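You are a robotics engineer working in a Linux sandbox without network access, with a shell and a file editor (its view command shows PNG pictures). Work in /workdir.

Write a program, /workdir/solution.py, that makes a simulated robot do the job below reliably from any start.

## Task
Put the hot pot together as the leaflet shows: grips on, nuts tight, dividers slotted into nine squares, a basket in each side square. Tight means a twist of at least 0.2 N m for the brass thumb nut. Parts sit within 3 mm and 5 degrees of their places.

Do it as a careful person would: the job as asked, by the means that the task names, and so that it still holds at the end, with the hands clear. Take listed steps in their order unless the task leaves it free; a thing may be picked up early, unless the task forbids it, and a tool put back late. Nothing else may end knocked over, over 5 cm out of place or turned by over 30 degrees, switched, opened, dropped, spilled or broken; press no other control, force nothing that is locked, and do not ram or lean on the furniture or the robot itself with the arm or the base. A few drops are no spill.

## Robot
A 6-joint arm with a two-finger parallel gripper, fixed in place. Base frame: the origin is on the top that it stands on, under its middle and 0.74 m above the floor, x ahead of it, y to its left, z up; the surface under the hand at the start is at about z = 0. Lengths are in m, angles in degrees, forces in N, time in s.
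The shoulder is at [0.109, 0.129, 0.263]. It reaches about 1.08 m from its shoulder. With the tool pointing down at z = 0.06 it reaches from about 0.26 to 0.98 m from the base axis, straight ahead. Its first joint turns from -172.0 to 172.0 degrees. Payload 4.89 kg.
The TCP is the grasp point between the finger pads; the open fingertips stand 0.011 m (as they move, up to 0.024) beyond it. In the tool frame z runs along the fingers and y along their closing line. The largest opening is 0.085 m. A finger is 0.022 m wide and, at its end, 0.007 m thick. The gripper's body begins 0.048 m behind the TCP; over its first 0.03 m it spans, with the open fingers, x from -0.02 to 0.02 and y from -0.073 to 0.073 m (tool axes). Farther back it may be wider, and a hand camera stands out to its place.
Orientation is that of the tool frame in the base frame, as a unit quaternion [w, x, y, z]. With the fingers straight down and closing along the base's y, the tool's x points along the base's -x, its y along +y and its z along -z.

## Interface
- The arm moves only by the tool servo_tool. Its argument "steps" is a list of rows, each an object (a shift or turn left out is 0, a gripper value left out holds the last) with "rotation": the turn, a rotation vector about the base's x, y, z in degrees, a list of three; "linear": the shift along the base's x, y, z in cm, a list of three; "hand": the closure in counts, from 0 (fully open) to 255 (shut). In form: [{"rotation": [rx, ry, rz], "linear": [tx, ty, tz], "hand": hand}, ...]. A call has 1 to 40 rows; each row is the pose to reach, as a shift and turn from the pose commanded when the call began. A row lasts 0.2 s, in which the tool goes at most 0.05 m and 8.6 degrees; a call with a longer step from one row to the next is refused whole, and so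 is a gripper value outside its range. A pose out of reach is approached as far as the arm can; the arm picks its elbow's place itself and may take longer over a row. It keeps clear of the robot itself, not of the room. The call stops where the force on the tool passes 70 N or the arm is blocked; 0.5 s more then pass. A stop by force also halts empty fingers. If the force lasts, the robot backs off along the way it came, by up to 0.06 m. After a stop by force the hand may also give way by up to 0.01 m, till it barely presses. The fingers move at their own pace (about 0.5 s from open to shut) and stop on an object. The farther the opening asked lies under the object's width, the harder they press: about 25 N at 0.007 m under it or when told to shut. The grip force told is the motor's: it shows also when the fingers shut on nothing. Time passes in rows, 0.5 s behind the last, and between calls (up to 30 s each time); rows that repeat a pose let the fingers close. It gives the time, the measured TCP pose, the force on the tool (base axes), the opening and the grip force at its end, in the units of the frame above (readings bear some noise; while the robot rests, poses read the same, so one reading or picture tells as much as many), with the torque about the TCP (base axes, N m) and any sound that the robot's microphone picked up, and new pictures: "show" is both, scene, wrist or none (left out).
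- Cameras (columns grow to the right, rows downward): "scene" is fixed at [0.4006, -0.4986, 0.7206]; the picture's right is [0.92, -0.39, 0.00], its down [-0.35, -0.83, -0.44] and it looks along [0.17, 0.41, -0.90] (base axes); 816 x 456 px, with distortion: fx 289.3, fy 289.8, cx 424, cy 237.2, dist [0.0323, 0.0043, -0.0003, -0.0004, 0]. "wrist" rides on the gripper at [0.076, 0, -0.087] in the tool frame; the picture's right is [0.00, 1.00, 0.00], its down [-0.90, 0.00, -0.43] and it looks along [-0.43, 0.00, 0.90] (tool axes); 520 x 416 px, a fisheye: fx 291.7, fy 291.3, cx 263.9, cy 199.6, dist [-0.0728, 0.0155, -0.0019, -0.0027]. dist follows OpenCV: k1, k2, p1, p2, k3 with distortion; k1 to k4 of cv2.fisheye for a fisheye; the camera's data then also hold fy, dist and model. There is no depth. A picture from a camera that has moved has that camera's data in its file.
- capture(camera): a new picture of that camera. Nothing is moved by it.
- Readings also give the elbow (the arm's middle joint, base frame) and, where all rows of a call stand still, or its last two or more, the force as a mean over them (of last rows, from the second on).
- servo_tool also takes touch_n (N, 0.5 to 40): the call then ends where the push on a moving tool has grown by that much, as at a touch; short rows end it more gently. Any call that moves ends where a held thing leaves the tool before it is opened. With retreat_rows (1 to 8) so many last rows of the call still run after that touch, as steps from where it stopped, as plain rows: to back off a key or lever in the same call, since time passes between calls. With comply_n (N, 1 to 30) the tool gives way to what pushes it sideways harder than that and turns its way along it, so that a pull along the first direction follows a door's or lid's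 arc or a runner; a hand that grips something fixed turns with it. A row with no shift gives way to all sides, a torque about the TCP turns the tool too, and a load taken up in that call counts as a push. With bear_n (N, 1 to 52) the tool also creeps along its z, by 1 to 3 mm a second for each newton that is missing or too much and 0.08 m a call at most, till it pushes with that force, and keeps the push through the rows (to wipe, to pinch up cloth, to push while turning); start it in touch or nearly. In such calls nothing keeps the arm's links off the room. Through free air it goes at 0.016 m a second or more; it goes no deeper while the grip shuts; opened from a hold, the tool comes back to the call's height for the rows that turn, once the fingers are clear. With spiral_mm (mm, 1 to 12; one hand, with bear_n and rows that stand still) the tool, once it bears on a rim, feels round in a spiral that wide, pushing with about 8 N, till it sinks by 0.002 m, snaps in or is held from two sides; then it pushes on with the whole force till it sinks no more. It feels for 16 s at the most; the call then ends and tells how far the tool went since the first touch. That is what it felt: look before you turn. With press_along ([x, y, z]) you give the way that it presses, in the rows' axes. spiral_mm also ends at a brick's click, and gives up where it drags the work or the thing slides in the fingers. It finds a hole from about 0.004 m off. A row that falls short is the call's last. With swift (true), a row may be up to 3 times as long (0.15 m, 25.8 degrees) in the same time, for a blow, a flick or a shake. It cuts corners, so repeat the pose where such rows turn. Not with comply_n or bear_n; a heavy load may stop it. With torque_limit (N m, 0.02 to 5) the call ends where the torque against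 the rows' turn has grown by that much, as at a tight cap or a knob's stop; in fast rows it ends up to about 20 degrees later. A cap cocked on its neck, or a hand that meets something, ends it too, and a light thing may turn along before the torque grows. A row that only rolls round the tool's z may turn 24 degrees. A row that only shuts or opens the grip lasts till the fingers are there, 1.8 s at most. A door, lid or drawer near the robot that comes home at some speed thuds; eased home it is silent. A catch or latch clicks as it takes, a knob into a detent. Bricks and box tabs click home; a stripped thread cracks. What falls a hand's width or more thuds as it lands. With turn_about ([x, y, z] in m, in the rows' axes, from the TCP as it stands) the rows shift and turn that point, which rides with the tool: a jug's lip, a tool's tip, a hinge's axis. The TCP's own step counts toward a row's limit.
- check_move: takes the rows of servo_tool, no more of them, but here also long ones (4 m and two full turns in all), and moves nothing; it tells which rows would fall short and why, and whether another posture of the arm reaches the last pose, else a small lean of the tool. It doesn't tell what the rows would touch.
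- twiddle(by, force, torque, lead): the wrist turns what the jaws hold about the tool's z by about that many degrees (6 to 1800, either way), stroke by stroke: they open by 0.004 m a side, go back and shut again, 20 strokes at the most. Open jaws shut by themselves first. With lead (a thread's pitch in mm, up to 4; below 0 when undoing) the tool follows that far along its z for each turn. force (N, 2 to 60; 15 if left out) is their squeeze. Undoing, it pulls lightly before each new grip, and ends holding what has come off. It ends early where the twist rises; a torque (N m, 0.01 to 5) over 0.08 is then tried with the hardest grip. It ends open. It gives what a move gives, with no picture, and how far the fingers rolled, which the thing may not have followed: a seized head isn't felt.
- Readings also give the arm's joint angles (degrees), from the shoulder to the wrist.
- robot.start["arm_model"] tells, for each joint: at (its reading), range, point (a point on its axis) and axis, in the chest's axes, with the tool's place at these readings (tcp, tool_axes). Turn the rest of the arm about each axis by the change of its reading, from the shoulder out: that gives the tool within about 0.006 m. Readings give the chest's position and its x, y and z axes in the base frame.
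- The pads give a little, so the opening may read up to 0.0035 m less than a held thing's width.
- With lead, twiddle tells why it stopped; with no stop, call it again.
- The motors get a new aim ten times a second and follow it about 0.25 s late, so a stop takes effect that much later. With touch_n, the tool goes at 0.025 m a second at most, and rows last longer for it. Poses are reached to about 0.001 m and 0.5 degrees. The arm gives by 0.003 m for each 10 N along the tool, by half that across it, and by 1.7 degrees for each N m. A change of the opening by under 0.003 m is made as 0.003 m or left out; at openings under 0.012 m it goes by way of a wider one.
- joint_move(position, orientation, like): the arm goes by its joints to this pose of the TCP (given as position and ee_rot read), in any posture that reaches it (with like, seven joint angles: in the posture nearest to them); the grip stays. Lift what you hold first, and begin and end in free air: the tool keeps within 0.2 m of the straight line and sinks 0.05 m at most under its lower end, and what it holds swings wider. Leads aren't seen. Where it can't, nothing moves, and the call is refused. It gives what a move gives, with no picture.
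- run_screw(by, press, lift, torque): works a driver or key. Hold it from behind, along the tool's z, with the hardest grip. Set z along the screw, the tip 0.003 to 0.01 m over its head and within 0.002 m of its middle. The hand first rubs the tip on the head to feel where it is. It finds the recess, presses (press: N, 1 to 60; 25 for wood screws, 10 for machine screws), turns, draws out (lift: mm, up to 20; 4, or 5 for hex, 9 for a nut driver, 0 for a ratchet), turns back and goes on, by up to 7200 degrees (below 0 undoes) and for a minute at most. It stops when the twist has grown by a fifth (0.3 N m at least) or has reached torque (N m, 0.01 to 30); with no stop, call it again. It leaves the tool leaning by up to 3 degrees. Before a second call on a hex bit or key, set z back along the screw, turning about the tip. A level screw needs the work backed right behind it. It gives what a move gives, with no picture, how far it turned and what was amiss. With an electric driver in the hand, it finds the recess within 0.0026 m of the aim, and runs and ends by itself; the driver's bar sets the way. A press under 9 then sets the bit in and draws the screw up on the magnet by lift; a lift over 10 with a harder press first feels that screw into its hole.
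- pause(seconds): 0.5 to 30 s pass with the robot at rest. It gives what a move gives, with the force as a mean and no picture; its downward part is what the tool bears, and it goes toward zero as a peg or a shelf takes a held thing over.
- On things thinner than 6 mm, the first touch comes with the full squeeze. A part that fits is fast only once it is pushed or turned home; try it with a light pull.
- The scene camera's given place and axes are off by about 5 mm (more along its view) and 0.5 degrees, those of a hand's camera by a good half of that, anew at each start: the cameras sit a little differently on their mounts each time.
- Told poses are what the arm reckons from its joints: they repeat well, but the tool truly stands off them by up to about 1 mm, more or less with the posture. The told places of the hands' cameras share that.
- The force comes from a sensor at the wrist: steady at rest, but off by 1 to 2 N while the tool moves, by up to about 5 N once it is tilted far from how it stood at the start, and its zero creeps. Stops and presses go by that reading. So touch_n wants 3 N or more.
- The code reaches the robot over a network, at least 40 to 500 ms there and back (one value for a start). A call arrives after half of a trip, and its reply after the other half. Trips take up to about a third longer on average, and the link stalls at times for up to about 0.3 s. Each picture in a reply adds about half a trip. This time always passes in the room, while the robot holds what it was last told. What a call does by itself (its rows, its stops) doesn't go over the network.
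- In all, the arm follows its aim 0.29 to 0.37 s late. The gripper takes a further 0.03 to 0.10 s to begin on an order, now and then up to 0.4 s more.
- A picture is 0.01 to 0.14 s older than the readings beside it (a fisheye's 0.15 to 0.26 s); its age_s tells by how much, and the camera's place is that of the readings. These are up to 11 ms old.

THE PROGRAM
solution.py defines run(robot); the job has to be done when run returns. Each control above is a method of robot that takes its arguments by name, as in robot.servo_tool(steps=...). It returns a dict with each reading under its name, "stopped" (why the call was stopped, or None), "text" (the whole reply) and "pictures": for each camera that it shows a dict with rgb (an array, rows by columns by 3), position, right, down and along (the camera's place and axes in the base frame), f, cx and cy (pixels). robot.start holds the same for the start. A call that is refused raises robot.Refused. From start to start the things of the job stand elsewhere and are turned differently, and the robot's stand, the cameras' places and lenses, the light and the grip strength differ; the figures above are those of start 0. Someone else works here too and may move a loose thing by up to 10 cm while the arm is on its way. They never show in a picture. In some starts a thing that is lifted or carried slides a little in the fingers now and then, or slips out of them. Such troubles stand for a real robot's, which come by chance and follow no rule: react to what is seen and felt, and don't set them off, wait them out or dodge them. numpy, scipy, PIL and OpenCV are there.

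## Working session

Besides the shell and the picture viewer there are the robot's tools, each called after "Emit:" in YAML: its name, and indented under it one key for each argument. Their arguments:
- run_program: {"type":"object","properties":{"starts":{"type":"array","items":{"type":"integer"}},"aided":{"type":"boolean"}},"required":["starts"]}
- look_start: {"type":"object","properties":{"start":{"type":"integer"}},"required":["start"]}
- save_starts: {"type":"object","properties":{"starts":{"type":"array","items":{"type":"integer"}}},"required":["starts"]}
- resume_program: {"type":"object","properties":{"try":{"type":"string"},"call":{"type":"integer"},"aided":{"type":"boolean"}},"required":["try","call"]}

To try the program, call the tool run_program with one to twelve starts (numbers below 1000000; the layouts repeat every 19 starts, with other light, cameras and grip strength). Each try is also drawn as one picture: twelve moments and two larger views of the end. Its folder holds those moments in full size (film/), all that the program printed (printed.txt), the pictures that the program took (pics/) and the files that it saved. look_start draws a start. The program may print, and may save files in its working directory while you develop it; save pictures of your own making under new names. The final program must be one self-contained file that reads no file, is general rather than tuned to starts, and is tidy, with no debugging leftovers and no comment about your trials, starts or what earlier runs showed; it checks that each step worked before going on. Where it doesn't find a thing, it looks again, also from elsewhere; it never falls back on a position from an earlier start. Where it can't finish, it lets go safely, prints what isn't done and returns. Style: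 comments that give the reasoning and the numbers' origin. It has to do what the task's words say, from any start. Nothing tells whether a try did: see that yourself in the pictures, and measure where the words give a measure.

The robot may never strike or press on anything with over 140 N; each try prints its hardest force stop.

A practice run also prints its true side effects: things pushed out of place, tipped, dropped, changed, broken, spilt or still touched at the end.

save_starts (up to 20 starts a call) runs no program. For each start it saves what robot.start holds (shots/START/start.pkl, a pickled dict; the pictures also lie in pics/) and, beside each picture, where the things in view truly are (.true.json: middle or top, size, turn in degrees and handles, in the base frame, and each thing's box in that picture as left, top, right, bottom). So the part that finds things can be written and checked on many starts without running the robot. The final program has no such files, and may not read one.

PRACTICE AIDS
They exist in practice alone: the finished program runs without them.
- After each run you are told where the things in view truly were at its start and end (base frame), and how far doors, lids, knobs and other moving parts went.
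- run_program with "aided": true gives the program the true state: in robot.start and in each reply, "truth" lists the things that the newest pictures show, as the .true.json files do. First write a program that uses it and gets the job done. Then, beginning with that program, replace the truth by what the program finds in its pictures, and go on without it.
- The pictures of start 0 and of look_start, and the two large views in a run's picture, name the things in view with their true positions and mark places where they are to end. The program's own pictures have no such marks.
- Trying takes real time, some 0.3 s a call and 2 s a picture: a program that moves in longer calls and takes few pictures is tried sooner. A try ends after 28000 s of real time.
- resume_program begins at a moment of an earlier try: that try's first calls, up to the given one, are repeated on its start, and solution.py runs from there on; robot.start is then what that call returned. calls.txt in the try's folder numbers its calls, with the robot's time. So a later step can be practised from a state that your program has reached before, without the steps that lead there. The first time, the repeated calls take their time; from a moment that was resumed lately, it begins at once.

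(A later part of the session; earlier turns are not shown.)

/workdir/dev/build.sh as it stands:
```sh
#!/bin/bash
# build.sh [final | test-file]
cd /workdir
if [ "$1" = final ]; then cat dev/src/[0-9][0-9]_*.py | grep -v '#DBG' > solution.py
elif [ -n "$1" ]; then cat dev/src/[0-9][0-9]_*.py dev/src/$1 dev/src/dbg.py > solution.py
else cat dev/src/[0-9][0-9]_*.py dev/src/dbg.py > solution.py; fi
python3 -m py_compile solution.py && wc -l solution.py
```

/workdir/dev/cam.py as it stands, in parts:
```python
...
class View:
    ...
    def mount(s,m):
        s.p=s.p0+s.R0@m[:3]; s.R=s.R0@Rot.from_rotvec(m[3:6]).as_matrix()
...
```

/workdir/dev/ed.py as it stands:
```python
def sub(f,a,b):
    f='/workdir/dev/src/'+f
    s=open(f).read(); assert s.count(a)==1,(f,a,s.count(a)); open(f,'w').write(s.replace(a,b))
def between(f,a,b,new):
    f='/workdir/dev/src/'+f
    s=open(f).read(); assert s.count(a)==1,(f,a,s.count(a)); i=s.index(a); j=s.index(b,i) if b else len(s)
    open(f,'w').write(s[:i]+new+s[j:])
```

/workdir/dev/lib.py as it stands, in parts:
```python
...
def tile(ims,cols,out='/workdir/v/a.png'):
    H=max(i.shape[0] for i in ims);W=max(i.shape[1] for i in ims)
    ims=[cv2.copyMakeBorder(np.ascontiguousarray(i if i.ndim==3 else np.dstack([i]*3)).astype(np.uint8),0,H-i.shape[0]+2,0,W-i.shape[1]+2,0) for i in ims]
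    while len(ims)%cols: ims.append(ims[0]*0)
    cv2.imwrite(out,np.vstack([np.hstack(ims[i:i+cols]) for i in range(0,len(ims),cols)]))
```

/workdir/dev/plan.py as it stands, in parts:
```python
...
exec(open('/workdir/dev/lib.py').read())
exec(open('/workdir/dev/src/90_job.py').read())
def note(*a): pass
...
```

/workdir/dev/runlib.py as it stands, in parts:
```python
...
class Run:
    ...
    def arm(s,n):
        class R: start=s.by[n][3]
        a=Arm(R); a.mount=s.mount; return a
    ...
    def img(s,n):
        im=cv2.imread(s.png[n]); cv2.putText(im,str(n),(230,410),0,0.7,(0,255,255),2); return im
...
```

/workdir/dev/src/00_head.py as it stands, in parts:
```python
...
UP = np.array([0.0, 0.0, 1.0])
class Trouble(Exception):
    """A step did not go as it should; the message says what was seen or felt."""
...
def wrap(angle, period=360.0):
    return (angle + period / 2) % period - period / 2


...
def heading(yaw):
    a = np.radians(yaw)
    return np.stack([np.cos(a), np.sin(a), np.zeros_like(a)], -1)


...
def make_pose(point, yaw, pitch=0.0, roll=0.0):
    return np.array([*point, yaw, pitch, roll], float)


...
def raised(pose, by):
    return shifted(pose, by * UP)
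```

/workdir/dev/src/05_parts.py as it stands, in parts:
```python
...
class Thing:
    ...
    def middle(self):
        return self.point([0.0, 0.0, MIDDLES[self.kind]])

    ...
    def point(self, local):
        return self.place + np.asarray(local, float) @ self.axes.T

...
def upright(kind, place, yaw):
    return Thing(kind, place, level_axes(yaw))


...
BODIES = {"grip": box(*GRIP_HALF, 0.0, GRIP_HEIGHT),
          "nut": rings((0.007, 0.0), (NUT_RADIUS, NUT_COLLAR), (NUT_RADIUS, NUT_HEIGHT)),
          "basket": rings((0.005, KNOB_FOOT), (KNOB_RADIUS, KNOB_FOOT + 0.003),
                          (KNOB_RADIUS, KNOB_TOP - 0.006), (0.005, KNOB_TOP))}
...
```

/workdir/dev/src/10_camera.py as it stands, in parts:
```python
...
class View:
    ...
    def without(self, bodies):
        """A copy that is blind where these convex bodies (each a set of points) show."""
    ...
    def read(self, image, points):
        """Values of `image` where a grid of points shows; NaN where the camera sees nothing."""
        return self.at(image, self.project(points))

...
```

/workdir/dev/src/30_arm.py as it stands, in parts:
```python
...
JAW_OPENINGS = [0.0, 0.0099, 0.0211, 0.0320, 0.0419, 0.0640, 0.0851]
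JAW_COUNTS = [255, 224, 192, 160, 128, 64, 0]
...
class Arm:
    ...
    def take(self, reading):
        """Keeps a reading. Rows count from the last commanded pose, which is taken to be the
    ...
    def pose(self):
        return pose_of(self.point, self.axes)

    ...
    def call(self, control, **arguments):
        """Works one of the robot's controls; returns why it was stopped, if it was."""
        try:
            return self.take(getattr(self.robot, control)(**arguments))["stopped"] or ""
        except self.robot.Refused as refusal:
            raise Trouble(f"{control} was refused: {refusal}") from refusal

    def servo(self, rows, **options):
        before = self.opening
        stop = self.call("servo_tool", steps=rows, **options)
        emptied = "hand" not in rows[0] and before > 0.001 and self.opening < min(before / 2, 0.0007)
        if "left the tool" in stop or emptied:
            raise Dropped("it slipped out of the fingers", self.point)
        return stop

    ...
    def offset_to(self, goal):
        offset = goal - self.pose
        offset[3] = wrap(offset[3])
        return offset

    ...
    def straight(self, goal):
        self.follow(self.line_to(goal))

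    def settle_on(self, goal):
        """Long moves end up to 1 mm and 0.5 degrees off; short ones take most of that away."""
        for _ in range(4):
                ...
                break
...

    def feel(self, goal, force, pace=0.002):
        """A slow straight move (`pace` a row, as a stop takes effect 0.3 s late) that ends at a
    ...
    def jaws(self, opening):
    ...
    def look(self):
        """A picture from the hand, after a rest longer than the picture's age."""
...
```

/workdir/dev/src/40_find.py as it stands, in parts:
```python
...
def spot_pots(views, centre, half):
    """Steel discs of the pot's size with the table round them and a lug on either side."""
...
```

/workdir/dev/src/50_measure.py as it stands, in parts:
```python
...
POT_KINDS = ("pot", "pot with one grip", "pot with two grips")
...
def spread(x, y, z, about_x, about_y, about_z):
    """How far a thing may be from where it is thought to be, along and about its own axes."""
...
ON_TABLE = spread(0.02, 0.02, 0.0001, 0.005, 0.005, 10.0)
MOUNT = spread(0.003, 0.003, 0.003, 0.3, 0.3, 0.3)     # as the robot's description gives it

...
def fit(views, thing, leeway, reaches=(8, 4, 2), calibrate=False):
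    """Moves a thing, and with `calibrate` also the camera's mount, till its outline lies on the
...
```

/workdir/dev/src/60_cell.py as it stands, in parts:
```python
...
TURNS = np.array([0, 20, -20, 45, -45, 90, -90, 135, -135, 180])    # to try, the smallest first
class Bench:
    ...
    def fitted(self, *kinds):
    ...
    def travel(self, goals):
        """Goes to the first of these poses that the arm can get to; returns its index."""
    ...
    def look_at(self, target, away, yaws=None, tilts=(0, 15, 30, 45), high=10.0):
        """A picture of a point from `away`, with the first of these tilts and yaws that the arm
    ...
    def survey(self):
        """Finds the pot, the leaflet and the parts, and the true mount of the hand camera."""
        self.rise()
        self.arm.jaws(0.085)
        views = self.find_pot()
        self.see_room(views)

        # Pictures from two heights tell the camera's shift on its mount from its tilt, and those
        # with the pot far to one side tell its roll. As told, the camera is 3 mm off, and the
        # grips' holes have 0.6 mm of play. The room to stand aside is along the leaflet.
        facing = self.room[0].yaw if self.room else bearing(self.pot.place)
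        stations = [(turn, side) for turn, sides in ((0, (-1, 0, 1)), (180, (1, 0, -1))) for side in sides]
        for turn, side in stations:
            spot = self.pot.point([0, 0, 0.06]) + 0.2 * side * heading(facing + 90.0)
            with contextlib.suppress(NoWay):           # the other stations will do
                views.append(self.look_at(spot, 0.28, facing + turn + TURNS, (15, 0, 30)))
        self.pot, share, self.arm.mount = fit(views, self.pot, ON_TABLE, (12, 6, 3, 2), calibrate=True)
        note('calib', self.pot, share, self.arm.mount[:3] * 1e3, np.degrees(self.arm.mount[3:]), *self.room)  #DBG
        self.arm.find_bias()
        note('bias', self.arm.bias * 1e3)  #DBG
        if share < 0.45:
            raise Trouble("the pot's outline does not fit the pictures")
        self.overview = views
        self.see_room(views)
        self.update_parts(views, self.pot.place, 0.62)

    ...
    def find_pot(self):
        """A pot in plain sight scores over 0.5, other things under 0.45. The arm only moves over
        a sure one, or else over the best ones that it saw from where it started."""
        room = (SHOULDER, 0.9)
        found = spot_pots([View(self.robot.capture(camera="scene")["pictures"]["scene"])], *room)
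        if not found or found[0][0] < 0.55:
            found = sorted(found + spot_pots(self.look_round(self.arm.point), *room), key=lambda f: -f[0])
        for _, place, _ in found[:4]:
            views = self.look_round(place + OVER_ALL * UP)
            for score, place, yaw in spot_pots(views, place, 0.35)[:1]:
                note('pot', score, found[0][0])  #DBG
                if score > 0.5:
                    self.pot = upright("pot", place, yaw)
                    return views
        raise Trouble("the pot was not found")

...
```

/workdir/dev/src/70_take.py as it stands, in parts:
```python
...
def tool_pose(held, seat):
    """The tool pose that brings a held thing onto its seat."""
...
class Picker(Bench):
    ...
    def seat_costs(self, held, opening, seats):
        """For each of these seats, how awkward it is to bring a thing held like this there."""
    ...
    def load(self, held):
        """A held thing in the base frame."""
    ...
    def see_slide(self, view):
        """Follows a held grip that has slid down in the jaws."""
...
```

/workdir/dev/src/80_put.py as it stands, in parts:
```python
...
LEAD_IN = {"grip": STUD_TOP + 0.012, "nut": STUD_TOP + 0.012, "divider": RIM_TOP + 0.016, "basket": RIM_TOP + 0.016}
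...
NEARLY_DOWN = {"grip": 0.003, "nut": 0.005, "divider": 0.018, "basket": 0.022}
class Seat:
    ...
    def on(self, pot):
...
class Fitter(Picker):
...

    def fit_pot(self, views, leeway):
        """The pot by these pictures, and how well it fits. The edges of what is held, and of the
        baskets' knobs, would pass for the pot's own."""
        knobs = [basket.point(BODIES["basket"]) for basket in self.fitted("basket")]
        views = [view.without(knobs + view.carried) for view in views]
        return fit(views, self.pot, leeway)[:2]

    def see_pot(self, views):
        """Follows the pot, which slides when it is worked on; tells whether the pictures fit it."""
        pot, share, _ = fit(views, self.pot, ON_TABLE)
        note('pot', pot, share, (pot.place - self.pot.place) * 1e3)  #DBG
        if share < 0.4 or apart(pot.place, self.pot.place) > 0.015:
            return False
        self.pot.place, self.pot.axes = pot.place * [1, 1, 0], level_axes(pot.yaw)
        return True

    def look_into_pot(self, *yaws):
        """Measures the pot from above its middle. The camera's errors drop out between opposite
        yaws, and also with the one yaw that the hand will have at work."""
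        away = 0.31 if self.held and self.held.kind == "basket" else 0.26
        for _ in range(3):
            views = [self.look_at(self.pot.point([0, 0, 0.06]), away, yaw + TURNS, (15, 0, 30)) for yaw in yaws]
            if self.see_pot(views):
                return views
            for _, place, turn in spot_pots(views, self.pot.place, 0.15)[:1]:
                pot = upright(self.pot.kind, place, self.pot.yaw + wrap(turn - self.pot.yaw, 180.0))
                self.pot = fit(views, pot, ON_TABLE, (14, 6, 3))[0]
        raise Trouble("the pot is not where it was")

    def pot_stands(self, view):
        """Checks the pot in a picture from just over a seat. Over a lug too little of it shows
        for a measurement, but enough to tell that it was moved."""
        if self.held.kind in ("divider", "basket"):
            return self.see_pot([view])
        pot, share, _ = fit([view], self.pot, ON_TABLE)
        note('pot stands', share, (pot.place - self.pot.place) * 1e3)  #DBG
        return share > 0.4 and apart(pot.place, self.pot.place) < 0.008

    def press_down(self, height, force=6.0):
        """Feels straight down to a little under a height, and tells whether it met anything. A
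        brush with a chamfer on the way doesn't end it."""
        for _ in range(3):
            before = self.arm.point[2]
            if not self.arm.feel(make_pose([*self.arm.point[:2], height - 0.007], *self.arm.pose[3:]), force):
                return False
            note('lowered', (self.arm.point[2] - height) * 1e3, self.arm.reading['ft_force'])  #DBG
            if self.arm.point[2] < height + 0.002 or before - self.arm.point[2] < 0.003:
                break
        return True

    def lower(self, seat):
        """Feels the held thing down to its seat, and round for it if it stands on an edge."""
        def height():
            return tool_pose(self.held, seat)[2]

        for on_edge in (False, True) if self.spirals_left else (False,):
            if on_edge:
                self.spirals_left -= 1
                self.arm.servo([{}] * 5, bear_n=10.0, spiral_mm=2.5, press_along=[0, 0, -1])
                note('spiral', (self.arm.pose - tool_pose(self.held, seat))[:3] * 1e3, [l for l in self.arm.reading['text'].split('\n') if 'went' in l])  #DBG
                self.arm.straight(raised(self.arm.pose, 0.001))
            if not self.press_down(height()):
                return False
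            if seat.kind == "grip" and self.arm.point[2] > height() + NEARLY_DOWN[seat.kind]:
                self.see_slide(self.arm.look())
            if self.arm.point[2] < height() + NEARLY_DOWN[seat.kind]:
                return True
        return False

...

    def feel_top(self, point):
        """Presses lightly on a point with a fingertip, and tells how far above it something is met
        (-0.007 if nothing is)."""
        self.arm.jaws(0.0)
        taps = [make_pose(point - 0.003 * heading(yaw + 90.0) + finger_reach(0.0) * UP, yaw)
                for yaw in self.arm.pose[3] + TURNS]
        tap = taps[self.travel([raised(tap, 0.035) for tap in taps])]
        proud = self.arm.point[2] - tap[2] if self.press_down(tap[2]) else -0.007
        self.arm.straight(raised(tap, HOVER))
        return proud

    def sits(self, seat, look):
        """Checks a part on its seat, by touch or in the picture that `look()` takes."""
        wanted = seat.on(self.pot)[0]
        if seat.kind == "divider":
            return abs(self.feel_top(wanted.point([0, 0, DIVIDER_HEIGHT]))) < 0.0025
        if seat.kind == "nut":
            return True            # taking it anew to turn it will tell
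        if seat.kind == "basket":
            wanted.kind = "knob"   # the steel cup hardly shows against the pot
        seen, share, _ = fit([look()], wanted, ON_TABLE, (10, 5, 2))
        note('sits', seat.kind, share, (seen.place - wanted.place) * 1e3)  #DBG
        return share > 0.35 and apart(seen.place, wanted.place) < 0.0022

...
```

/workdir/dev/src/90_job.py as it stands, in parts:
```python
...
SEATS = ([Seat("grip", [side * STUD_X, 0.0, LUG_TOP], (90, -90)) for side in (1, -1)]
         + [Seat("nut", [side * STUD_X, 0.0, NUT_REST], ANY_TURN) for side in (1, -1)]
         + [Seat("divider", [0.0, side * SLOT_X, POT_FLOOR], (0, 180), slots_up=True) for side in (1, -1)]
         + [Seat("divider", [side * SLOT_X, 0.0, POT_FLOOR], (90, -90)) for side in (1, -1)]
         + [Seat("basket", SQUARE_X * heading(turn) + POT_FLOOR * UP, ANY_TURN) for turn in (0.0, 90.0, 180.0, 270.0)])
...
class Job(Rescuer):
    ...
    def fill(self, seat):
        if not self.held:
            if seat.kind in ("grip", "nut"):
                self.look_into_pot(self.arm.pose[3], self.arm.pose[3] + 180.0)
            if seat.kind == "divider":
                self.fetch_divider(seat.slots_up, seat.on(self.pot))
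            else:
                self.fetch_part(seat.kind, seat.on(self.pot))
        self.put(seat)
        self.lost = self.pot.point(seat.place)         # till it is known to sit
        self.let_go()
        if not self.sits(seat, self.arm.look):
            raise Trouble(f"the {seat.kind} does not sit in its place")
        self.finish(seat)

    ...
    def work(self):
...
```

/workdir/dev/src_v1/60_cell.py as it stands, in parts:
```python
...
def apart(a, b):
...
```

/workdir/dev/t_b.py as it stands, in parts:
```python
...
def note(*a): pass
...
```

```bash
cd /workdir; python3 - <<'E'
import sys; sys.path.insert(0,'dev')
from ed import *
between('80_put.py','    def fit_pot(self','    def press_down(','''    def fit_pot(self, views, leeway):
        """The pot by these pictures, and how well it fits. The edges of the baskets' knobs, and of
        what is held (then there is just one picture), would pass for the pot's own."""
        bodies = [basket.point(BODIES["basket"]) for basket in self.fitted("basket")]
        bodies += [self.load(self.held).skin] if self.held else []
        pot, share, _ = fit([view.without(bodies) for view in views], self.pot, leeway)
        note('pot', pot, share, (pot.place - self.pot.place) * 1e3)  #DBG
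        return upright(pot.kind, pot.place * [1, 1, 0], pot.yaw), share

    def look_into_pot(self, *yaws):
        """Measures the pot, which slides and turns when it is worked on, from above its middle. The
        camera's errors drop out between opposite yaws, and also with the one yaw that the hand will
        have at work. A fit that moves the pot far is repeated on new pictures."""
        away = 0.31 if self.held and self.held.kind == "basket" else 0.26
        for _ in range(4):
            views = [self.look_at(self.pot.point([0, 0, 0.06]), away, yaw + TURNS, (15, 0, 30)) for yaw in yaws]
            pot, share = self.fit_pot(views, ON_TABLE)
            if share > 0.4 and apart(pot.place, self.pot.place) < 0.015:
                self.pot = pot
                return
            for _, place, turn in spot_pots(views, self.pot.place, 0.15)[:1]:
                pot = upright(self.pot.kind, place, self.pot.yaw + wrap(turn - self.pot.yaw, 180.0))
                self.pot = fit(views, pot, ON_TABLE, (14, 6, 3))[0]
        raise Trouble("the pot is not where it was")

    def pot_stands(self, view, kind):
        """Checks the pot in a picture from just over a seat. From over its inside that also tells
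        its place as the hand sees it; over a lug too little of it shows for that."""
        pot, share = self.fit_pot([view], UNTURNED)
        inside = kind in ("divider", "basket")
        stands = share > 0.4 and apart(pot.place, self.pot.place) < (0.003 if inside else 0.008)
        if stands and inside:
            self.pot = pot
        return stands

''')
between('80_put.py','    def lower(self','    def feel_top(','''    def lower(self, seat, feel_round):
        """Feels the held thing down to its seat, and may feel round for that if it stands on an edge.
        A divider that then sinks with an end over 4 mm aside has gone down beside its guide."""
        def height():
            return tool_pose(self.held, seat)[2]

        for on_edge in (False, True) if feel_round and self.spirals_left else (False,):
            if on_edge:
                self.spirals_left -= 1
                self.arm.servo([{}] * 5, bear_n=10.0, spiral_mm=2.5, press_along=[0, 0, -1])
                note('spiral', (self.arm.pose - tool_pose(self.held, seat))[:3] * 1e3, self.arm.offset_to(tool_pose(self.held, seat))[3:])  #DBG
                self.arm.straight(raised(self.arm.pose, 0.001))
            if not self.press_down(height()):
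                return False
            if seat.kind == "grip" and self.arm.point[2] > height() + NEARLY_DOWN[seat.kind]:
                self.see_slide(self.arm.look())
            if self.arm.point[2] < height() + NEARLY_DOWN[seat.kind]:
                aside = np.abs((self.load(self.held).skin - seat.skin) @ seat.axes[:, 1]).max()
                note('aside', aside * 1e3)  #DBG
                return seat.kind != "divider" or aside < 0.004
        return False

    def put(self, seat):
        """Brings the held thing onto its seat, and still holds it. For what goes into the pot, a
        new look comes before feeling round, since that may shift it in the jaws."""
        lift = LEAD_IN[seat.kind] - seat.place[2]
        for again in range(3):
            costs = self.seat_costs(self.held, self.width + 0.012, seat.on(self.pot))
            choice = costs.argmin()
            if costs[choice] == np.inf:
                raise Trouble(f"the hand cannot get to the {seat.kind}'s place")

            def lead_in():
                return raised(tool_pose(self.held, seat.on(self.pot)[choice]), lift)

            if again:
                self.look_into_pot(lead_in()[3])
            self.travel([lead_in()])
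            view = self.arm.look()
            if not self.pot_stands(view, seat.kind) and not again:
                continue
            if seat.kind == "grip":
                self.see_slide(view)
            self.arm.settle_on(lead_in())
            if self.lower(seat.on(self.pot)[choice], feel_round=again or seat.kind in ("grip", "nut")):
                return
            self.arm.straight(raised(self.arm.pose, lead_in()[2] - self.arm.point[2]))
        raise Trouble(f"the {seat.kind} does not go into its place")

''')
sub('80_put.py','''        if seat.kind == "basket":
            wanted.kind = "knob"   # the steel cup hardly shows against the pot
        seen, share, _ = fit([look()], wanted, ON_TABLE, (10, 5, 2))
''','''        view = look()
        if seat.kind == "basket":  # measured against the pot in the same picture, by its knob alone
            self.pot_stands(view, seat.kind)
            wanted = upright("knob", self.pot.point(seat.place), 0.0)
        seen, share, _ = fit([view], wanted, ON_TABLE, (10, 5, 2))
''')
sub('50_measure.py','''MOUNT = spread(''','''UNTURNED = spread(0.02, 0.02, 0.0001, 0.005, 0.005, 0.3)
MOUNT = spread(''')
sub('90_job.py','''            if seat.kind in ("grip", "nut"):
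                self.look_into_pot(self.arm.pose[3], self.arm.pose[3] + 180.0)
''','''            self.arm.jaws(0.085)
            self.look_into_pot(self.arm.pose[3], self.arm.pose[3] + 180.0)
''')
sub('60_cell.py','''        """A pot in plain sight scores over 0.5, other things under 0.45. The arm only moves over
        a sure one, or else over the best ones that it saw from where it started."""''','''        """From above, a pot scores about 0.75 and other things about 0.3; from afar they are closer.
        The arm only moves over a sure one, or else over the best that it saw from where it started."""''')
sub('60_cell.py','if score > 0.5:','if score > 0.45:')
E
grep -n "see_pot\|look_into_pot\|self.pot\.\(place\|axes\|kind\) *=" dev/src/[0-9]*.py | cut -c1-150; python3 - <<'E'
exec(open('/workdir/dev/runlib.py').read())
for s in ('62','65','49','57'):
    r=Run(s)
    for c in r.calls:
        if 'spiral_mm' in c[2] and c[3]['opening']<0.004:
            a,b=r.arm(c[0]-1).pose,r.arm(c[0]).pose; d=b-a; d[3]=wrap(d[3]); lat=d[:3]@heading(a[3]+90)
            if d[2]<-0.025: print(s,c[0],'lat %.1f dz %.1f'%(lat*1e3,d[2]*1e3),d[3:].round(1),'end',round(abs(lat)*1e3+abs(d[3])*1.8,1), 'z',round(b[2],3))
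E
```

```text
dev/src/80_put.py:35:    def look_into_pot(self, *yaws):
dev/src/80_put.py:109:                self.look_into_pot(lead_in()[3])
dev/src/85_recover.py:336:        self.look_into_pot(self.arm.pose[3])
dev/src/90_job.py:26:        self.pot.kind = POT_KINDS[len(self.fitted("grip"))]
dev/src/90_job.py:31:            self.look_into_pot(self.arm.pose[3], self.arm.pose[3] + 180.0)
dev/src/90_job.py:46:        self.look_into_pot(self.arm.pose[3], self.arm.pose[3] + 180.0)
62 196 lat -0.6 dz -45.5 [ 0.9  0.  -0.6] end 2.3 z 0.064
62 226 lat -0.3 dz -45.2 [-0.1 -2.7 -1.4] end 0.4 z 0.061
65 232 lat 1.1 dz -45.7 [-1.2  3.7 -0.1] end 3.3 z 0.061
49 51 lat -2.0 dz -43.4 [-0.3 -0.  -0.4] end 2.6 z 0.059
57 266 lat -4.9 dz -40.1 [-3.7 -8.2 -0.4] end 11.5 z 0.057
57 310 lat -1.1 dz -29.8 [0.3 0.5 0.1] end 1.6 z 0.086
57 366 lat -0.3 dz -27.9 [0.  0.2 0. ] end 0.3 z 0.089
57 380 lat -2.0 dz -29.0 [ 1.3 -0.1 -0.4] end 4.4 z 0.087
57 394 lat 1.2 dz -52.0 [ 0.4 -1.2  0.2] end 1.9 z 0.06
```

```bash
cd /workdir; cat > dev/src/t_state.py <<'E'
def restore(robot, mount, bias, pot, room, rack, filled, parts=()):
    j = Job(robot); j.arm.mount = np.r_[np.array(mount[:3]) * 1e-3, np.radians(mount[3:])]; j.arm.bias[:2] = np.array(bias) * 1e-3; j.arm.take(j.arm.reading)
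    P = lambda kind, p: upright(kind, [p[0] * 1e-3, p[1] * 1e-3, 0], p[2])
    j.pot = P(POT_KINDS[min(2, filled)], pot); j.room = [P('leaflet', room[0]), P('wall', room[1])]; j.rack = P('rack', rack)
    j.filled = list(SEATS[:filled]); j.parts = [P(p[0], p[1:]) for p in parts]
    return j
def true_flat(j):
    return [(t['centre'], t['yaw'], t['tilt']) for t in j.arm.reading.get('truth', []) if t['name'] == 'divider' and t['tilt'] > 20]
E
cat dev/src/t_state.py - > dev/src/t5.py <<'E'
def run(robot):
    j = restore(robot, [-0.02,-3.08,-0.29,0.071,-0.0018,-0.0688], [-0.39,-0.50], (542.3,-199.6,26.8), [(670,-30,45),(834.7,137.6,45.5)], (389,55,49), 7)
    a = j.arm; a.look(); print(true_flat(j))
    for pre, close in ((0, .055), (6, .055), (15, .055), (15, .050)):
        c, yaw, _ = true_flat(j)[0]; yaw = 65 + wrap(yaw - 65, 180)
        p = np.array([c[0], c[1], 0]) + 0.06 * heading(yaw)
        a.jaws(0.064); top = make_pose(p + 0.1 * UP, yaw)
        j.travel([top]); a.straight(raised(top, -0.07)); a.settle_on(raised(top, -0.07))
        t = a.feel(raised(top, -0.09), 3.0, pace=0.001); z0 = a.point[2]; f0 = a.reading['ft_force']
        if pre: a.servo([{'linear': [0, 0, -pre * 0.03]}] * 3)
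        z1, f1 = a.point[2], a.reading['ft_force']
        w = a.jaws(close); z2, f2, g = a.point[2], a.reading['ft_force'], a.reading['grip_force']
        a.look(); tr = true_flat(j)
        try: a.straight(raised(a.pose, 0.02))
        except Dropped: print('dropped')
        a.look()
        print(pre, close, t, 'touch', round(z0, 4), f0, 'pre', round(z1, 4), f1, 'closed', w, round(z2, 4), f2, g, tr, 'lifted', a.opening, a.reading['grip_force'], true_flat(j))
        a.feel(raised(a.pose, -0.02), 3.0); a.straight(raised(a.pose, 0.002)); a.jaws(0.07); a.straight(raised(a.pose, 0.09)); a.look()
E
dev/build.sh t5.py
```

```text
2450 solution.py
```

Emit:
resume_program:
  try: "024_start62"
  call: 295
  aided: true

```text
start 62: the program crashed; ended at 1039 s after 5 calls; force stops 1, the hardest at 70 N; side effects: none; picture: runs/025_start62/film.png
truly, at the start (base frame, m): hot pot middle [0.541, -0.203, 0.042], turned 27.0 degrees; divider middle [0.344, 0.094, 0.039], turned 49.0 degrees; divider middle [0.374, 0.068, 0.039], turned 49.0 degrees; divider middle [0.404, 0.042, 0.039], turned 49.0 degrees; divider middle [0.435, 0.016, 0.039], turned 49.0 degrees; dipping basket middle [0.643, -0.389, 0.055], turned 133.0 degrees; dipping basket middle [0.871, -0.219, 0.055], turned -169.0 degrees; dipping basket middle [0.549, -0.556, 0.055], turned 23.0 degrees; dipping basket middle [0.671, -0.493, 0.055], turned -6.0 degrees; wooden grip middle [0.893, -0.333, 0.007], turned -90.0 degrees; wooden grip middle [0.773, -0.312, 0.007], turned 123.0 degrees; brass thumb nut middle [0.791, -0.522, 0.007], turned -145.0 degrees; brass thumb nut middle [0.692, -0.338, 0.007], turned 13.0 degrees; divider rack middle [0.389, 0.055, 0.014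], turned -41.0 degrees; leaflet middle [0.741, 0.036, 0.133], turned -46.0 degrees
truly, at the end (base frame, m): hot pot middle [0.542, -0.199, 0.042], turned 27.0 degrees; divider middle [0.526, -0.167, 0.033], turned 26.0 degrees; divider middle [0.558, -0.232, 0.033], turned 27.0 degrees; divider middle [0.574, -0.184, 0.033], turned -64.0 degrees; divider middle [0.502, 0.001, 0.001], turned 65.0 degrees; dipping basket middle [0.643, -0.389, 0.055], turned 133.0 degrees; dipping basket middle [0.871, -0.219, 0.055], turned -169.0 degrees; dipping basket middle [0.549, -0.556, 0.055], turned 23.0 degrees; dipping basket middle [0.671, -0.493, 0.055], turned -6.0 degrees; wooden grip middle [0.412, -0.266, 0.065], turned -153.0 degrees; wooden grip middle [0.672, -0.133, 0.065], turned -153.0 degrees; brass thumb nut middle [0.672, -0.134, 0.079], turned -127.0 degrees; brass thumb nut middle [0.411, -0.265, 0.079], turned 2.0 degrees; leaflet middle [0.746, 0.039, 0.133], turned -47.0 degrees; divider rack middle [0.389, 0.055, 0.014], turned -40.0 degrees
[([0.574, -0.184, 0.033], -63.0, 180), ([0.502, 0.001, 0.001], 65.0, 90)]
Traceback (most recent call last):
  File "solution.py", line 2422, in run
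    try: _run(spy)
         ~~~~^^^^^
  File "solution.py", line 2383, in run
    j.travel([top]); a.straight(raised(top, -0.07)); a.settle_on(raised(top, -0.07))
                     ~~~~~~~~~~^^^^^^^^^^^^^^^^^^^^
  File "solution.py", line 589, in straight
    self.follow(self.line_to(goal))
    ~~~~~~~~~~~^^^^^^^^^^^^^^^^^^^^
  File "solution.py", line 577, in follow
    raise Stuck(f"a move ended early: {stop or 'out of reach'}")
<run_path>.Stuck: a move ended early: stopped in row 5: the force on the tool passed its limit at 70 N (the readings are from after the stop); the commanded pose is now the measured one
```

```bash
cd /workdir; sed -i "s/and t\['tilt'\] > 20\]/and 20 < t['tilt'] < 160]/" dev/src/t5.py dev/src/t_state.py; dev/build.sh t5.py
```

```text
2450 solution.py
```

Emit:
resume_program:
  try: "024_start62"
  call: 295
  aided: true

```text
start 62: the program crashed; ended at 1119 s after 46 calls; force stops 0; side effects: divider is still touched; picture: runs/026_start62/film.png
truly, at the start (base frame, m): hot pot middle [0.541, -0.203, 0.042], turned 27.0 degrees; divider middle [0.344, 0.094, 0.039], turned 49.0 degrees; divider middle [0.374, 0.068, 0.039], turned 49.0 degrees; divider middle [0.404, 0.042, 0.039], turned 49.0 degrees; divider middle [0.435, 0.016, 0.039], turned 49.0 degrees; dipping basket middle [0.643, -0.389, 0.055], turned 133.0 degrees; dipping basket middle [0.871, -0.219, 0.055], turned -169.0 degrees; dipping basket middle [0.549, -0.556, 0.055], turned 23.0 degrees; dipping basket middle [0.671, -0.493, 0.055], turned -6.0 degrees; wooden grip middle [0.893, -0.333, 0.007], turned -90.0 degrees; wooden grip middle [0.773, -0.312, 0.007], turned 123.0 degrees; brass thumb nut middle [0.791, -0.522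, 0.007], turned -145.0 degrees; brass thumb nut middle [0.692, -0.338, 0.007], turned 13.0 degrees; divider rack middle [0.389, 0.055, 0.014], turned -41.0 degrees; leaflet middle [0.741, 0.036, 0.133], turned -46.0 degrees
truly, at the end (base frame, m): hot pot middle [0.541, -0.2, 0.042], turned 27.0 degrees; divider middle [0.526, -0.167, 0.033], turned 27.0 degrees; divider middle [0.557, -0.232, 0.033], turned 27.0 degrees; divider middle [0.574, -0.184, 0.033], turned -63.0 degrees; divider middle [0.503, 0.0, 0.001], turned 63.0 degrees; dipping basket middle [0.643, -0.389, 0.055], turned 133.0 degrees; dipping basket middle [0.871, -0.219, 0.055], turned -169.0 degrees; dipping basket middle [0.549, -0.556, 0.055], turned 23.0 degrees; dipping basket middle [0.671, -0.493, 0.055], turned -6.0 degrees; wooden grip middle [0.411, -0.266, 0.065], turned -153.0 degrees; wooden grip middle [0.671, -0.133, 0.065], turned -153.0 degrees; brass thumb nut middle [0.672, -0.134, 0.079], turned -127.0 degrees; brass thumb nut middle [0.411, -0.266, 0.079], turned 2.0 degrees; divider rack middle [0.391, 0.051, 0.014], turned -40.0 degrees; leaflet middle [0.746, 0.039, 0.133], turned -47.0 degrees
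[([0.502, 0.001, 0.001], 65.0, 90)]
0 0.055 True touch 0.0279 [-0.4, 0.1, 1.3] pre 0.0279 [-0.4, 0.1, 1.3] closed 0.0551 0.0296 [0.7, 0.3, 6.2] 1.1 [([0.505, -0.001, 0.001], 62.0, 90)] lifted 0.0551 0.0 [([0.505, -0.001, 0.001], 62.0, 90)]
dropped
6 0.055 True touch 0.0181 [0.6, 0.2, 1.2] pre 0.018 [-0.8, -2.1, 6.3] closed 0.0548 0.0215 [2.6, -3.8, 14.3] 10.5 [([0.506, -0.001, 0.002], 62.0, 91)] lifted 0.0551 0.1 [([0.505, -0.001, 0.001], 62.0, 90)]
Traceback (most recent call last):
  File "solution.py", line 2422, in run
    try: _run(spy)
         ~~~~^^^^^
  File "solution.py", line 2387, in run
    w = a.jaws(close); z2, f2, g = a.point[2], a.reading['ft_force'], a.reading['grip_force']
  File "solution.py", line 608, in jaws
    self.servo([{"hand": count}] * 3)
    ~~~~~~~~~~^^^^^^^^^^^^^^^^^^^^^^^
  File "solution.py", line 2449, in _servo_inj
    return _servo(s, rows, **o)
  File "solution.py", line 561, in servo
    raise Dropped("it slipped out of the fingers", self.point)
<run_path>.Dropped: it slipped out of the fingers
```

```bash
cd /workdir; python3 - <<'E'
exec(open('/workdir/dev/runlib.py').read())
r=Run('026_start62')
for n in list(range(1,47)):
    c=r.by[n]
    if c[3]['position'][2]<0.045: print(n,{k:v for k,v in c[2].items() if k!='steps'},c[2].get('steps',[{}])[0].get('hand'),c[3]['position'],c[3]['ft_force'],c[3]['opening'],c[3]['grip_force'],(c[3]['stopped'] or '')[:60])
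print(list(r.png))
ims=[cv2.resize(r.img(n)[180:400,130:400],None,fx=2,fy=2,interpolation=cv2.INTER_CUBIC) for n in list(r.png)[1:7]]
tile(ims,3)
E
```

```text
4 {} None [0.5265, 0.0551, 0.0302] [0.5, 0.2, 1.2] 0.064 0.1 
5 {} None [0.5279, 0.0543, 0.0304] [0.1, 0.6, 0.9] 0.064 0.1 
6 {} None [0.5265, 0.0551, 0.0301] [0.0, 0.3, 0.7] 0.064 0.0 
7 {} None [0.5273, 0.0553, 0.0293] [-0.5, 0.0, 1.0] 0.064 0.0 
8 {} None [0.5266, 0.0539, 0.0302] [-0.6, 0.3, 0.9] 0.064 0.0 
9 {'touch_n': 3.0} None [0.5267, 0.0547, 0.0279] [-0.4, 0.1, 1.3] 0.064 0.2 stopped in row 6: the force on the tool changed by as much a
10 {} 90.06334841628959 [0.5271, 0.0543, 0.0296] [0.7, 0.3, 6.2] 0.0551 1.1 
11 {'show': 'wrist'} None [0.5271, 0.0543, 0.0296] [0.7, 0.1, 6.3] 0.0551 0.9 
14 {'touch_n': 3.0} None [0.5273, 0.0547, 0.0297] [-0.3, 0.0, 1.6] 0.0551 0.4 stopped in row 12: the force on the tool changed by as much 
15 {} None [0.5272, 0.0544, 0.0321] [0.1, 0.2, 0.8] 0.0551 0.0 
16 {} 45.80094786729856 [0.5272, 0.0544, 0.032] [0.1, 0.5, 1.1] 0.07 0.0 
21 {} None [0.5324, 0.052, 0.03] [-0.3, 0.4, 1.3] 0.064 0.0 
22 {} None [0.5327, 0.0508, 0.0305] [-0.2, 0.1, 1.0] 0.064 0.1 
23 {} None [0.5335, 0.0519, 0.0294] [-0.6, -0.2, 0.9] 0.064 0.2 
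24 {} None [0.5322, 0.0518, 0.0303] [-0.2, -0.3, 0.4] 0.064 0.0 
25 {} None [0.5324, 0.0517, 0.0303] [-0.3, 0.1, 0.6] 0.064 0.0 
26 {'touch_n': 3.0} None [0.5334, 0.0507, 0.0181] [0.6, 0.2, 1.2] 0.064 0.1 stopped in row 15: the force on the tool changed by as much 
27 {} None [0.5334, 0.051, 0.018] [-0.8, -2.1, 6.3] 0.0644 1.0 
28 {} 90.06334841628959 [0.5349, 0.0505, 0.0215] [2.6, -3.8, 14.3] 0.0548 10.5 
29 {'show': 'wrist'} None [0.5349, 0.0506, 0.0215] [2.4, -3.4, 14.4] 0.0548 10.6 
30 {} None [0.5336, 0.0515, 0.0357] [-0.3, -0.2, 0.2] 0.0551 0.0 stopped in row 4: the held thing left the tool; the commande
31 {'show': 'wrist'} None [0.5338, 0.0514, 0.0357] [-0.5, -0.5, 0.0] 0.0551 0.1 
32 {'touch_n': 3.0} None [0.534, 0.0513, 0.0218] [0.1, 0.0, 1.9] 0.0551 0.3 stopped in row 10: the force on the tool changed by as much 
33 {} None [0.5339, 0.0516, 0.0238] [0.2, 0.0, 0.8] 0.0551 0.1 
34 {} 45.80094786729856 [0.5339, 0.0516, 0.0238] [0.3, 0.0, 0.6] 0.07 0.1 
39 {} None [0.5329, 0.0512, 0.0302] [-0.6, 0.2, 1.0] 0.064 0.0 
40 {} None [0.5326, 0.0522, 0.0295] [-0.2, 0.4, 1.3] 0.064 0.0 
41 {} None [0.5323, 0.0512, 0.0303] [-0.4, 0.1, 0.9] 0.064 0.0 
42 {} None [0.5335, 0.0515, 0.0303] [-0.8, -0.1, 0.7] 0.064 0.0 
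43 {} None [0.5326, 0.0513, 0.0291] [-0.1, 0.1, 1.0] 0.064 0.1 
44 {'touch_n': 3.0} None [0.533, 0.0513, 0.0181] [-0.9, 0.2, 1.6] 0.064 0.1 stopped in row 15: the force on the tool changed by as much 
45 {} None [0.5335, 0.0511, 0.0184] [-3.2, 0.5, 14.1] 0.0617 5.0 
46 {} 90.06334841628959 [0.534, 0.051, 0.0209] [-0.1, -0.5, 3.8] 0.0561 0.5 stopped in row 3: the held thing left the tool; the commande
[1, 11, 13, 18, 29, 31, 36]
```

View /workdir/v/a.png

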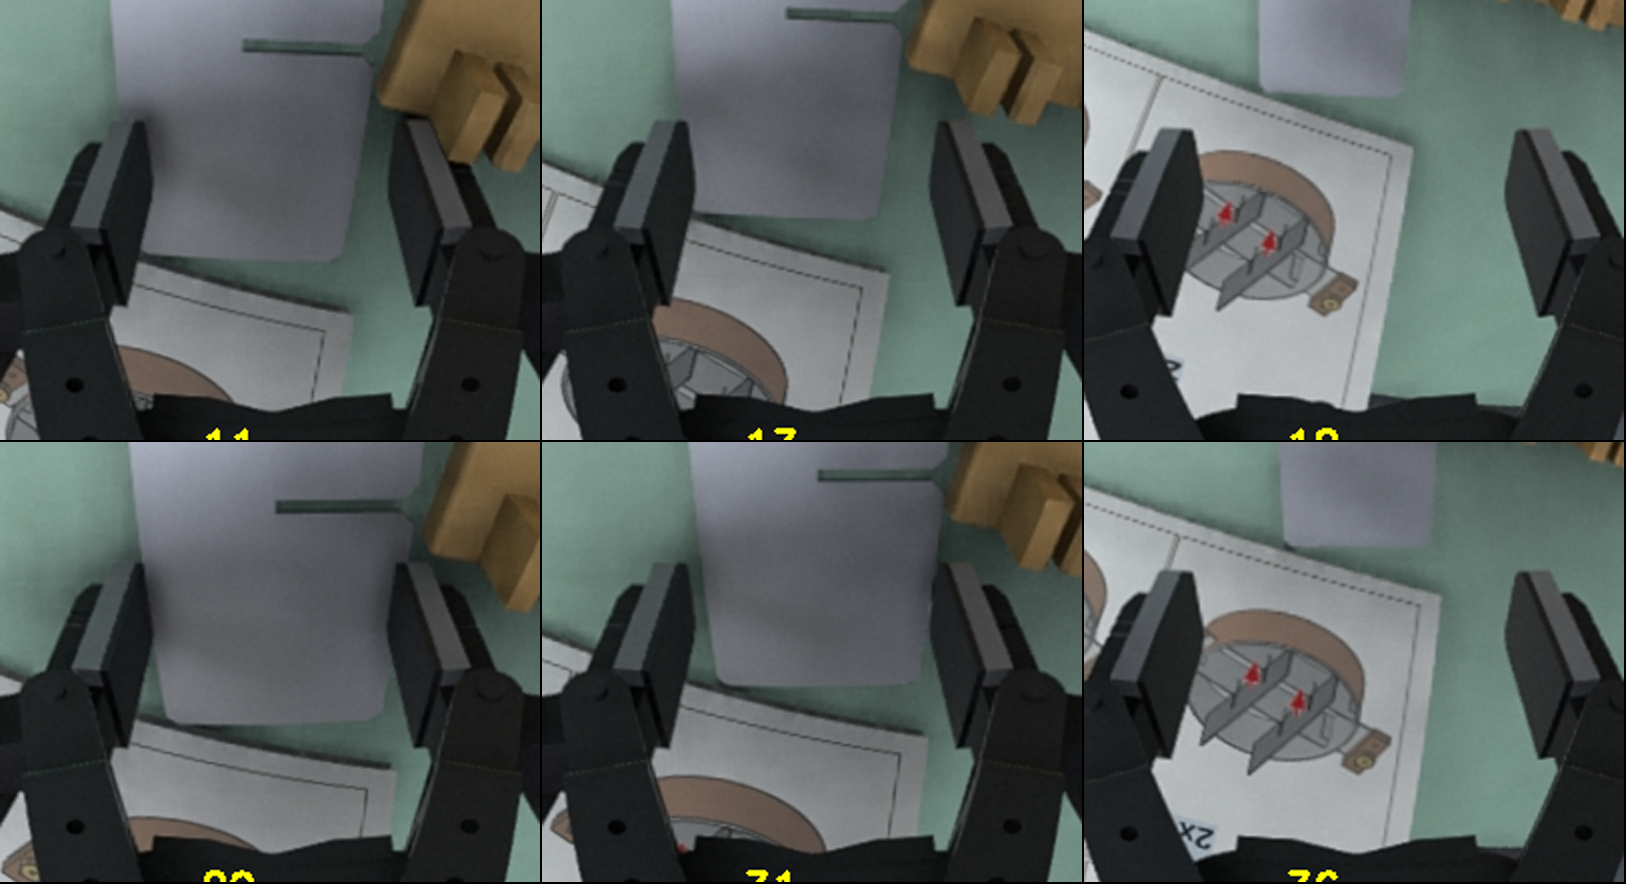

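```bash
cd /workdir; tail -2 runs/024_start57/calls.txt; cat dev/src/t_state.py - > dev/src/t5.py <<'E'
def run(robot):
    j = restore(robot, [2.2,0.68,3.49,-0.1501,0.0253,-0.3448], [-0.72,0.45], (583,-310,0.3), [(555,-505,-84),(553,-735,-90.5)], (859,-200,77.5), 7)
    a = j.arm; a.straight(raised(a.pose, 0.05)); a.look(); print(true_flat(j))
    def raw(rows, **o): return a.call('servo_tool', steps=rows, **o)
    def jaws(w): raw([{'hand': float(np.interp(w, JAW_OPENINGS, JAW_COUNTS))}] * 3); return a.opening
    zt = None
    for h, close in ((.8, .057), (.4, .057), (0, .057), (.8, .055), (.4, .055), (0, .055), (-.5, .056), (.4, .051), (0, .051)):
        c, yaw, _ = true_flat(j)[0]; yaw = wrap(yaw, 180)
        p = np.array([c[0], c[1], 0])
        jaws(0.064); top = make_pose(p + 0.1 * UP, yaw)
        j.travel([top]); a.straight(raised(top, -0.07))
        if zt is None:
            a.feel(raised(top, -0.09), 3.0, pace=0.001); zt = a.point[2]; print('touch', zt, a.reading['ft_force']); a.straight(raised(top, -0.07))
        goal = make_pose([*p[:2], zt + 0.0015 + h * 1e-3], yaw)
        for k in range(12):
            a.straight(goal); o = a.offset_to(goal)
            if abs(o[2]) < 0.00017 and abs(o[5]) < 0.3: break
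        z1, f1 = a.point[2], a.reading['ft_force'][2]
        w = jaws(close); z2, f2, g = a.point[2], a.reading['ft_force'][2], a.reading['grip_force']
        stop = raw([{'linear': [0, 0, 0.2 * i]} for i in range(1, 11)]); raw([{}] * 2, show='wrist')
        print(h, close, 'z %.1f f %.1f roll %.1f| closed %.1f z %.1f f %.1f grip %.1f| lifted %.1f grip %.1f' % (z1 * 1e3, f1, o[5], w * 1e3, z2 * 1e3, f2, g, a.opening * 1e3, a.reading['grip_force']), stop[:20], true_flat(j))
        raw([{'linear': [0, 0, -0.2 * i]} for i in range(1, 11)], touch_n=3.0); raw([{'linear': [0, 0, 0.1]}] * 2); jaws(0.07); a.straight(raised(a.pose, 0.09)); a.look()
E
dev/build.sh t5.py
```

```text
935 2331.7 s servo_tool
936 2333.4 s servo_tool
2454 solution.py
```

Emit:
resume_program:
  try: "024_start57"
  call: 936
  aided: true

```text
start 57: the program ran to its end; ended at 2618 s after 167 calls; force stops 0; side effects: none; picture: runs/027_start57/film.png
truly, at the start (base frame, m): hot pot middle [0.58, -0.306, 0.042], turned -180.0 degrees; divider middle [0.918, -0.213, 0.039], turned -102.0 degrees; divider middle [0.879, -0.204, 0.039], turned -102.0 degrees; divider middle [0.839, -0.196, 0.039], turned -102.0 degrees; divider middle [0.8, -0.187, 0.039], turned -102.0 degrees; dipping basket middle [0.574, -0.111, 0.055], turned 140.0 degrees; dipping basket middle [0.094, -0.444, 0.055], turned -120.0 degrees; dipping basket middle [0.324, -0.289, 0.055], turned -45.0 degrees; dipping basket middle [0.225, -0.304, 0.055], turned 6.0 degrees; wooden grip middle [0.235, -0.521, 0.007], turned 116.0 degrees; wooden grip middle [0.415, -0.047, 0.007], turned 61.0 degrees; brass thumb nut middle [0.366, -0.424, 0.007], turned -165.0 degrees; brass thumb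 nut middle [0.283, -0.404, 0.007], turned -81.0 degrees
truly, at the end (base frame, m): hot pot middle [0.583, -0.31, 0.042], turned -180.0 degrees; divider middle [0.583, -0.274, 0.033], turned -179.0 degrees; divider middle [0.584, -0.343, 0.033], turned 179.0 degrees; divider middle [0.619, -0.309, 0.033], turned -89.0 degrees; divider middle [0.727, 0.042, 0.001], turned -60.0 degrees; dipping basket middle [0.574, -0.111, 0.055], turned 140.0 degrees; dipping basket middle [0.094, -0.444, 0.055], turned -120.0 degrees; dipping basket middle [0.324, -0.289, 0.055], turned -45.0 degrees; dipping basket middle [0.225, -0.304, 0.055], turned 6.0 degrees; wooden grip middle [0.437, -0.312, 0.065], turned 180.0 degrees; wooden grip middle [0.73, -0.308, 0.065], turned 1.0 degrees; brass thumb nut middle [0.437, -0.311, 0.079], turned -158.0 degrees; brass thumb nut middle [0.729, -0.309, 0.079], turned -58.0 degrees; divider rack middle [0.859, -0.2, 0.014], turned 167.0 degrees
[([0.734, 0.046, 0.001], -60.0, 90)]
touch 0.0181 [0.5, -0.6, 1.5]
0.8 0.057 z 20.8 f 0.9 roll -0.1| closed 57.0 z 20.8 f 0.8 grip 0.1| lifted 57.0 grip 0.1  [([0.734, 0.046, 0.001], -60.0, 90)]
0.4 0.057 z 19.1 f 1.2 roll 0.0| closed 57.9 z 19.3 f 1.3 grip 2.8| lifted 57.9 grip 2.7  [([0.733, 0.046, 0.021], -60.0, 90)]
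0 0.057 z 20.1 f 0.7 roll 0.1| closed 57.6 z 20.1 f 1.7 grip 2.1| lifted 57.0 grip 0.2  [([0.734, 0.046, 0.001], -60.0, 90)]
0.8 0.055 z 20.5 f 0.4 roll 0.1| closed 55.7 z 21.0 f 2.0 grip 1.7| lifted 54.7 grip 0.0  [([0.733, 0.046, 0.001], -60.0, 90)]
0.4 0.055 z 20.1 f 0.6 roll -0.2| closed 55.7 z 21.3 f 3.6 grip 0.2| lifted 55.7 grip 0.0  [([0.731, 0.045, 0.001], -60.0, 90)]
0 0.055 z 19.7 f 1.2 roll -0.3| closed 57.9 z 19.8 f 1.6 grip 17.1| lifted 57.9 grip 16.9  [([0.731, 0.045, 0.021], -60.0, 90)]
-0.5 0.056 z 19.5 f 0.2 roll 0.4| closed 57.9 z 19.6 f 0.4 grip 17.1| lifted 57.9 grip 17.0  [([0.73, 0.044, 0.02], -60.0, 90)]
0.4 0.051 z 19.9 f 0.5 roll -0.1| closed 57.6 z 20.0 f 1.4 grip 17.9| lifted 57.6 grip 17.8  [([0.729, 0.044, 0.021], -60.0, 90)]
0 0.051 z 19.6 f 0.9 roll -0.2| closed 57.6 z 20.0 f 3.0 grip 17.8| lifted 50.9 grip 0.0 stopped in row 4: th [([0.727, 0.042, 0.001], -60.0, 90)]
```

```bash
cd /workdir; python3 - <<'E'
exec(open('/workdir/dev/runlib.py').read())
r=Run('027_start57'); line=[]
for n in range(2,100):
    c=r.by[n]; s=c[2]['steps']
    if c[3]['position'][2]<0.023 and 'linear' in s[-1] and not c[2].get('touch_n'):
        p=r.by[n-1][3]['position']
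        line.append('%+.1f>%+.1f(%.1f)'%(s[-1]['linear'][2]*10,(c[3]['position'][2]-p[2])*1e3,c[3]['position'][2]*1e3))
    elif line: print(' '.join(line)); line=[]
for n in range(22,30): print(r.by[n][3].get('joint angles') or [l for l in r.by[n][3]['text'].split('\n') if 'joint' in l], r.by[n][3]['position'])
E
grep -h "grasp grip" runs/024*/log.txt | awk '{print $10,$11,$12,$13}' | cut -c1-30 | head -30 | tr '\n' ';'
```

```text
-8.9>-8.4(20.9) -0.5>-1.0(19.9) +0.5>+1.2(21.1) -0.7>-1.3(19.8) +0.6>+1.3(21.1) -0.7>-1.4(19.7) +0.7>+1.2(20.9) -0.5>-1.0(19.9) +0.5>+0.8(20.7) -0.3>+0.1(20.8) -0.4>-0.8(20.0) +0.4>+0.8(20.8)
+1.0>+0.9(21.7)
-10.1>-10.3(19.8) +0.2>+1.1(20.9) -0.9>-1.3(19.6) +0.4>-0.4(19.2) +0.8>+1.3(20.5) -0.5>-0.1(20.4) -0.4>-0.9(19.5) +0.5>+0.8(20.3) -0.3>+0.3(20.6) -0.6>-1.3(19.3) +0.7>+1.1(20.4) -0.4>-1.3(19.1)
+1.0>+0.5(20.1)
-10.5>-10.0(20.1) -0.5>-1.3(18.8) +0.8>+0.9(19.7) -0.1>+0.2(19.9) -0.3>-0.1(19.8) -0.2>+0.1(19.9) -0.3>-1.0(18.9) +0.7>+1.1(20.0) -0.4>+0.0(20.0) -0.4>-1.5(18.5) +1.1>+1.7(20.2) -0.6>-0.1(20.1)
+1.0>+1.1(20.7)
-9.8>-9.3(20.9) -0.5>-1.3(19.6) +0.8>+1.3(20.9) -0.5>-0.4(20.5)
+1.0>+1.1(22.6)
-10.3>-10.1(20.2) -0.2>-0.1(20.1)
+1.0>+1.1(22.7)
[-7.4, 43.9, 0.0, 93.2, 137.1, 90.3, 52.7] [0.7335, 0.0462, 0.0407]
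[-7.4, 45.9, 0.0, 93.2, 139.2, 90.3, 52.7] [0.7338, 0.0461, 0.0208]
[-7.4, 45.8, 0.0, 93.2, 139.1, 90.3, 52.7] [0.7336, 0.0461, 0.0217]
[-7.4, 45.8, 0.0, 93.2, 139.1, 90.3, 52.7] [0.7336, 0.0461, 0.0217]
[-7.4, 37.3, 0.0, 91.8, 129.2, 90.3, 52.7] [0.7337, 0.0461, 0.1115]
[-7.4, 37.3, 0.0, 91.8, 129.2, 90.3, 52.7] [0.7337, 0.0461, 0.1114]
[-7.4, 37.3, 0.0, 91.8, 129.2, 90.3, 52.7] [0.7337, 0.0461, 0.1114]
[-7.5, 38.3, 0.0, 92.1, 130.4, 90.0, 52.7] [0.7333, 0.0466, 0.0998]
0 0.0282 [ 0.42;0 0.0282 [ 0.24;0 0.028 [ 0.35;-45 0.028 [ 0.49;0 0.0279 [ 0.71;-15 0.0279 [ 0.92;0 0.0281 [ 0.12;-30 0.0281 [ 0.33;0 0.028 [ 0.4;0 0.028 [ 0.27;0 0.0281 [ 0.77;0 0.0281 [ 0.8932;0 0.028 [ 0.1058;-30 0.028 [ 0.47;0 0.0281 [ 0.03;30 0.0281 [ 0.05;0 0.0281 [ 0.75;0 0.0281 [ 0.86;
```

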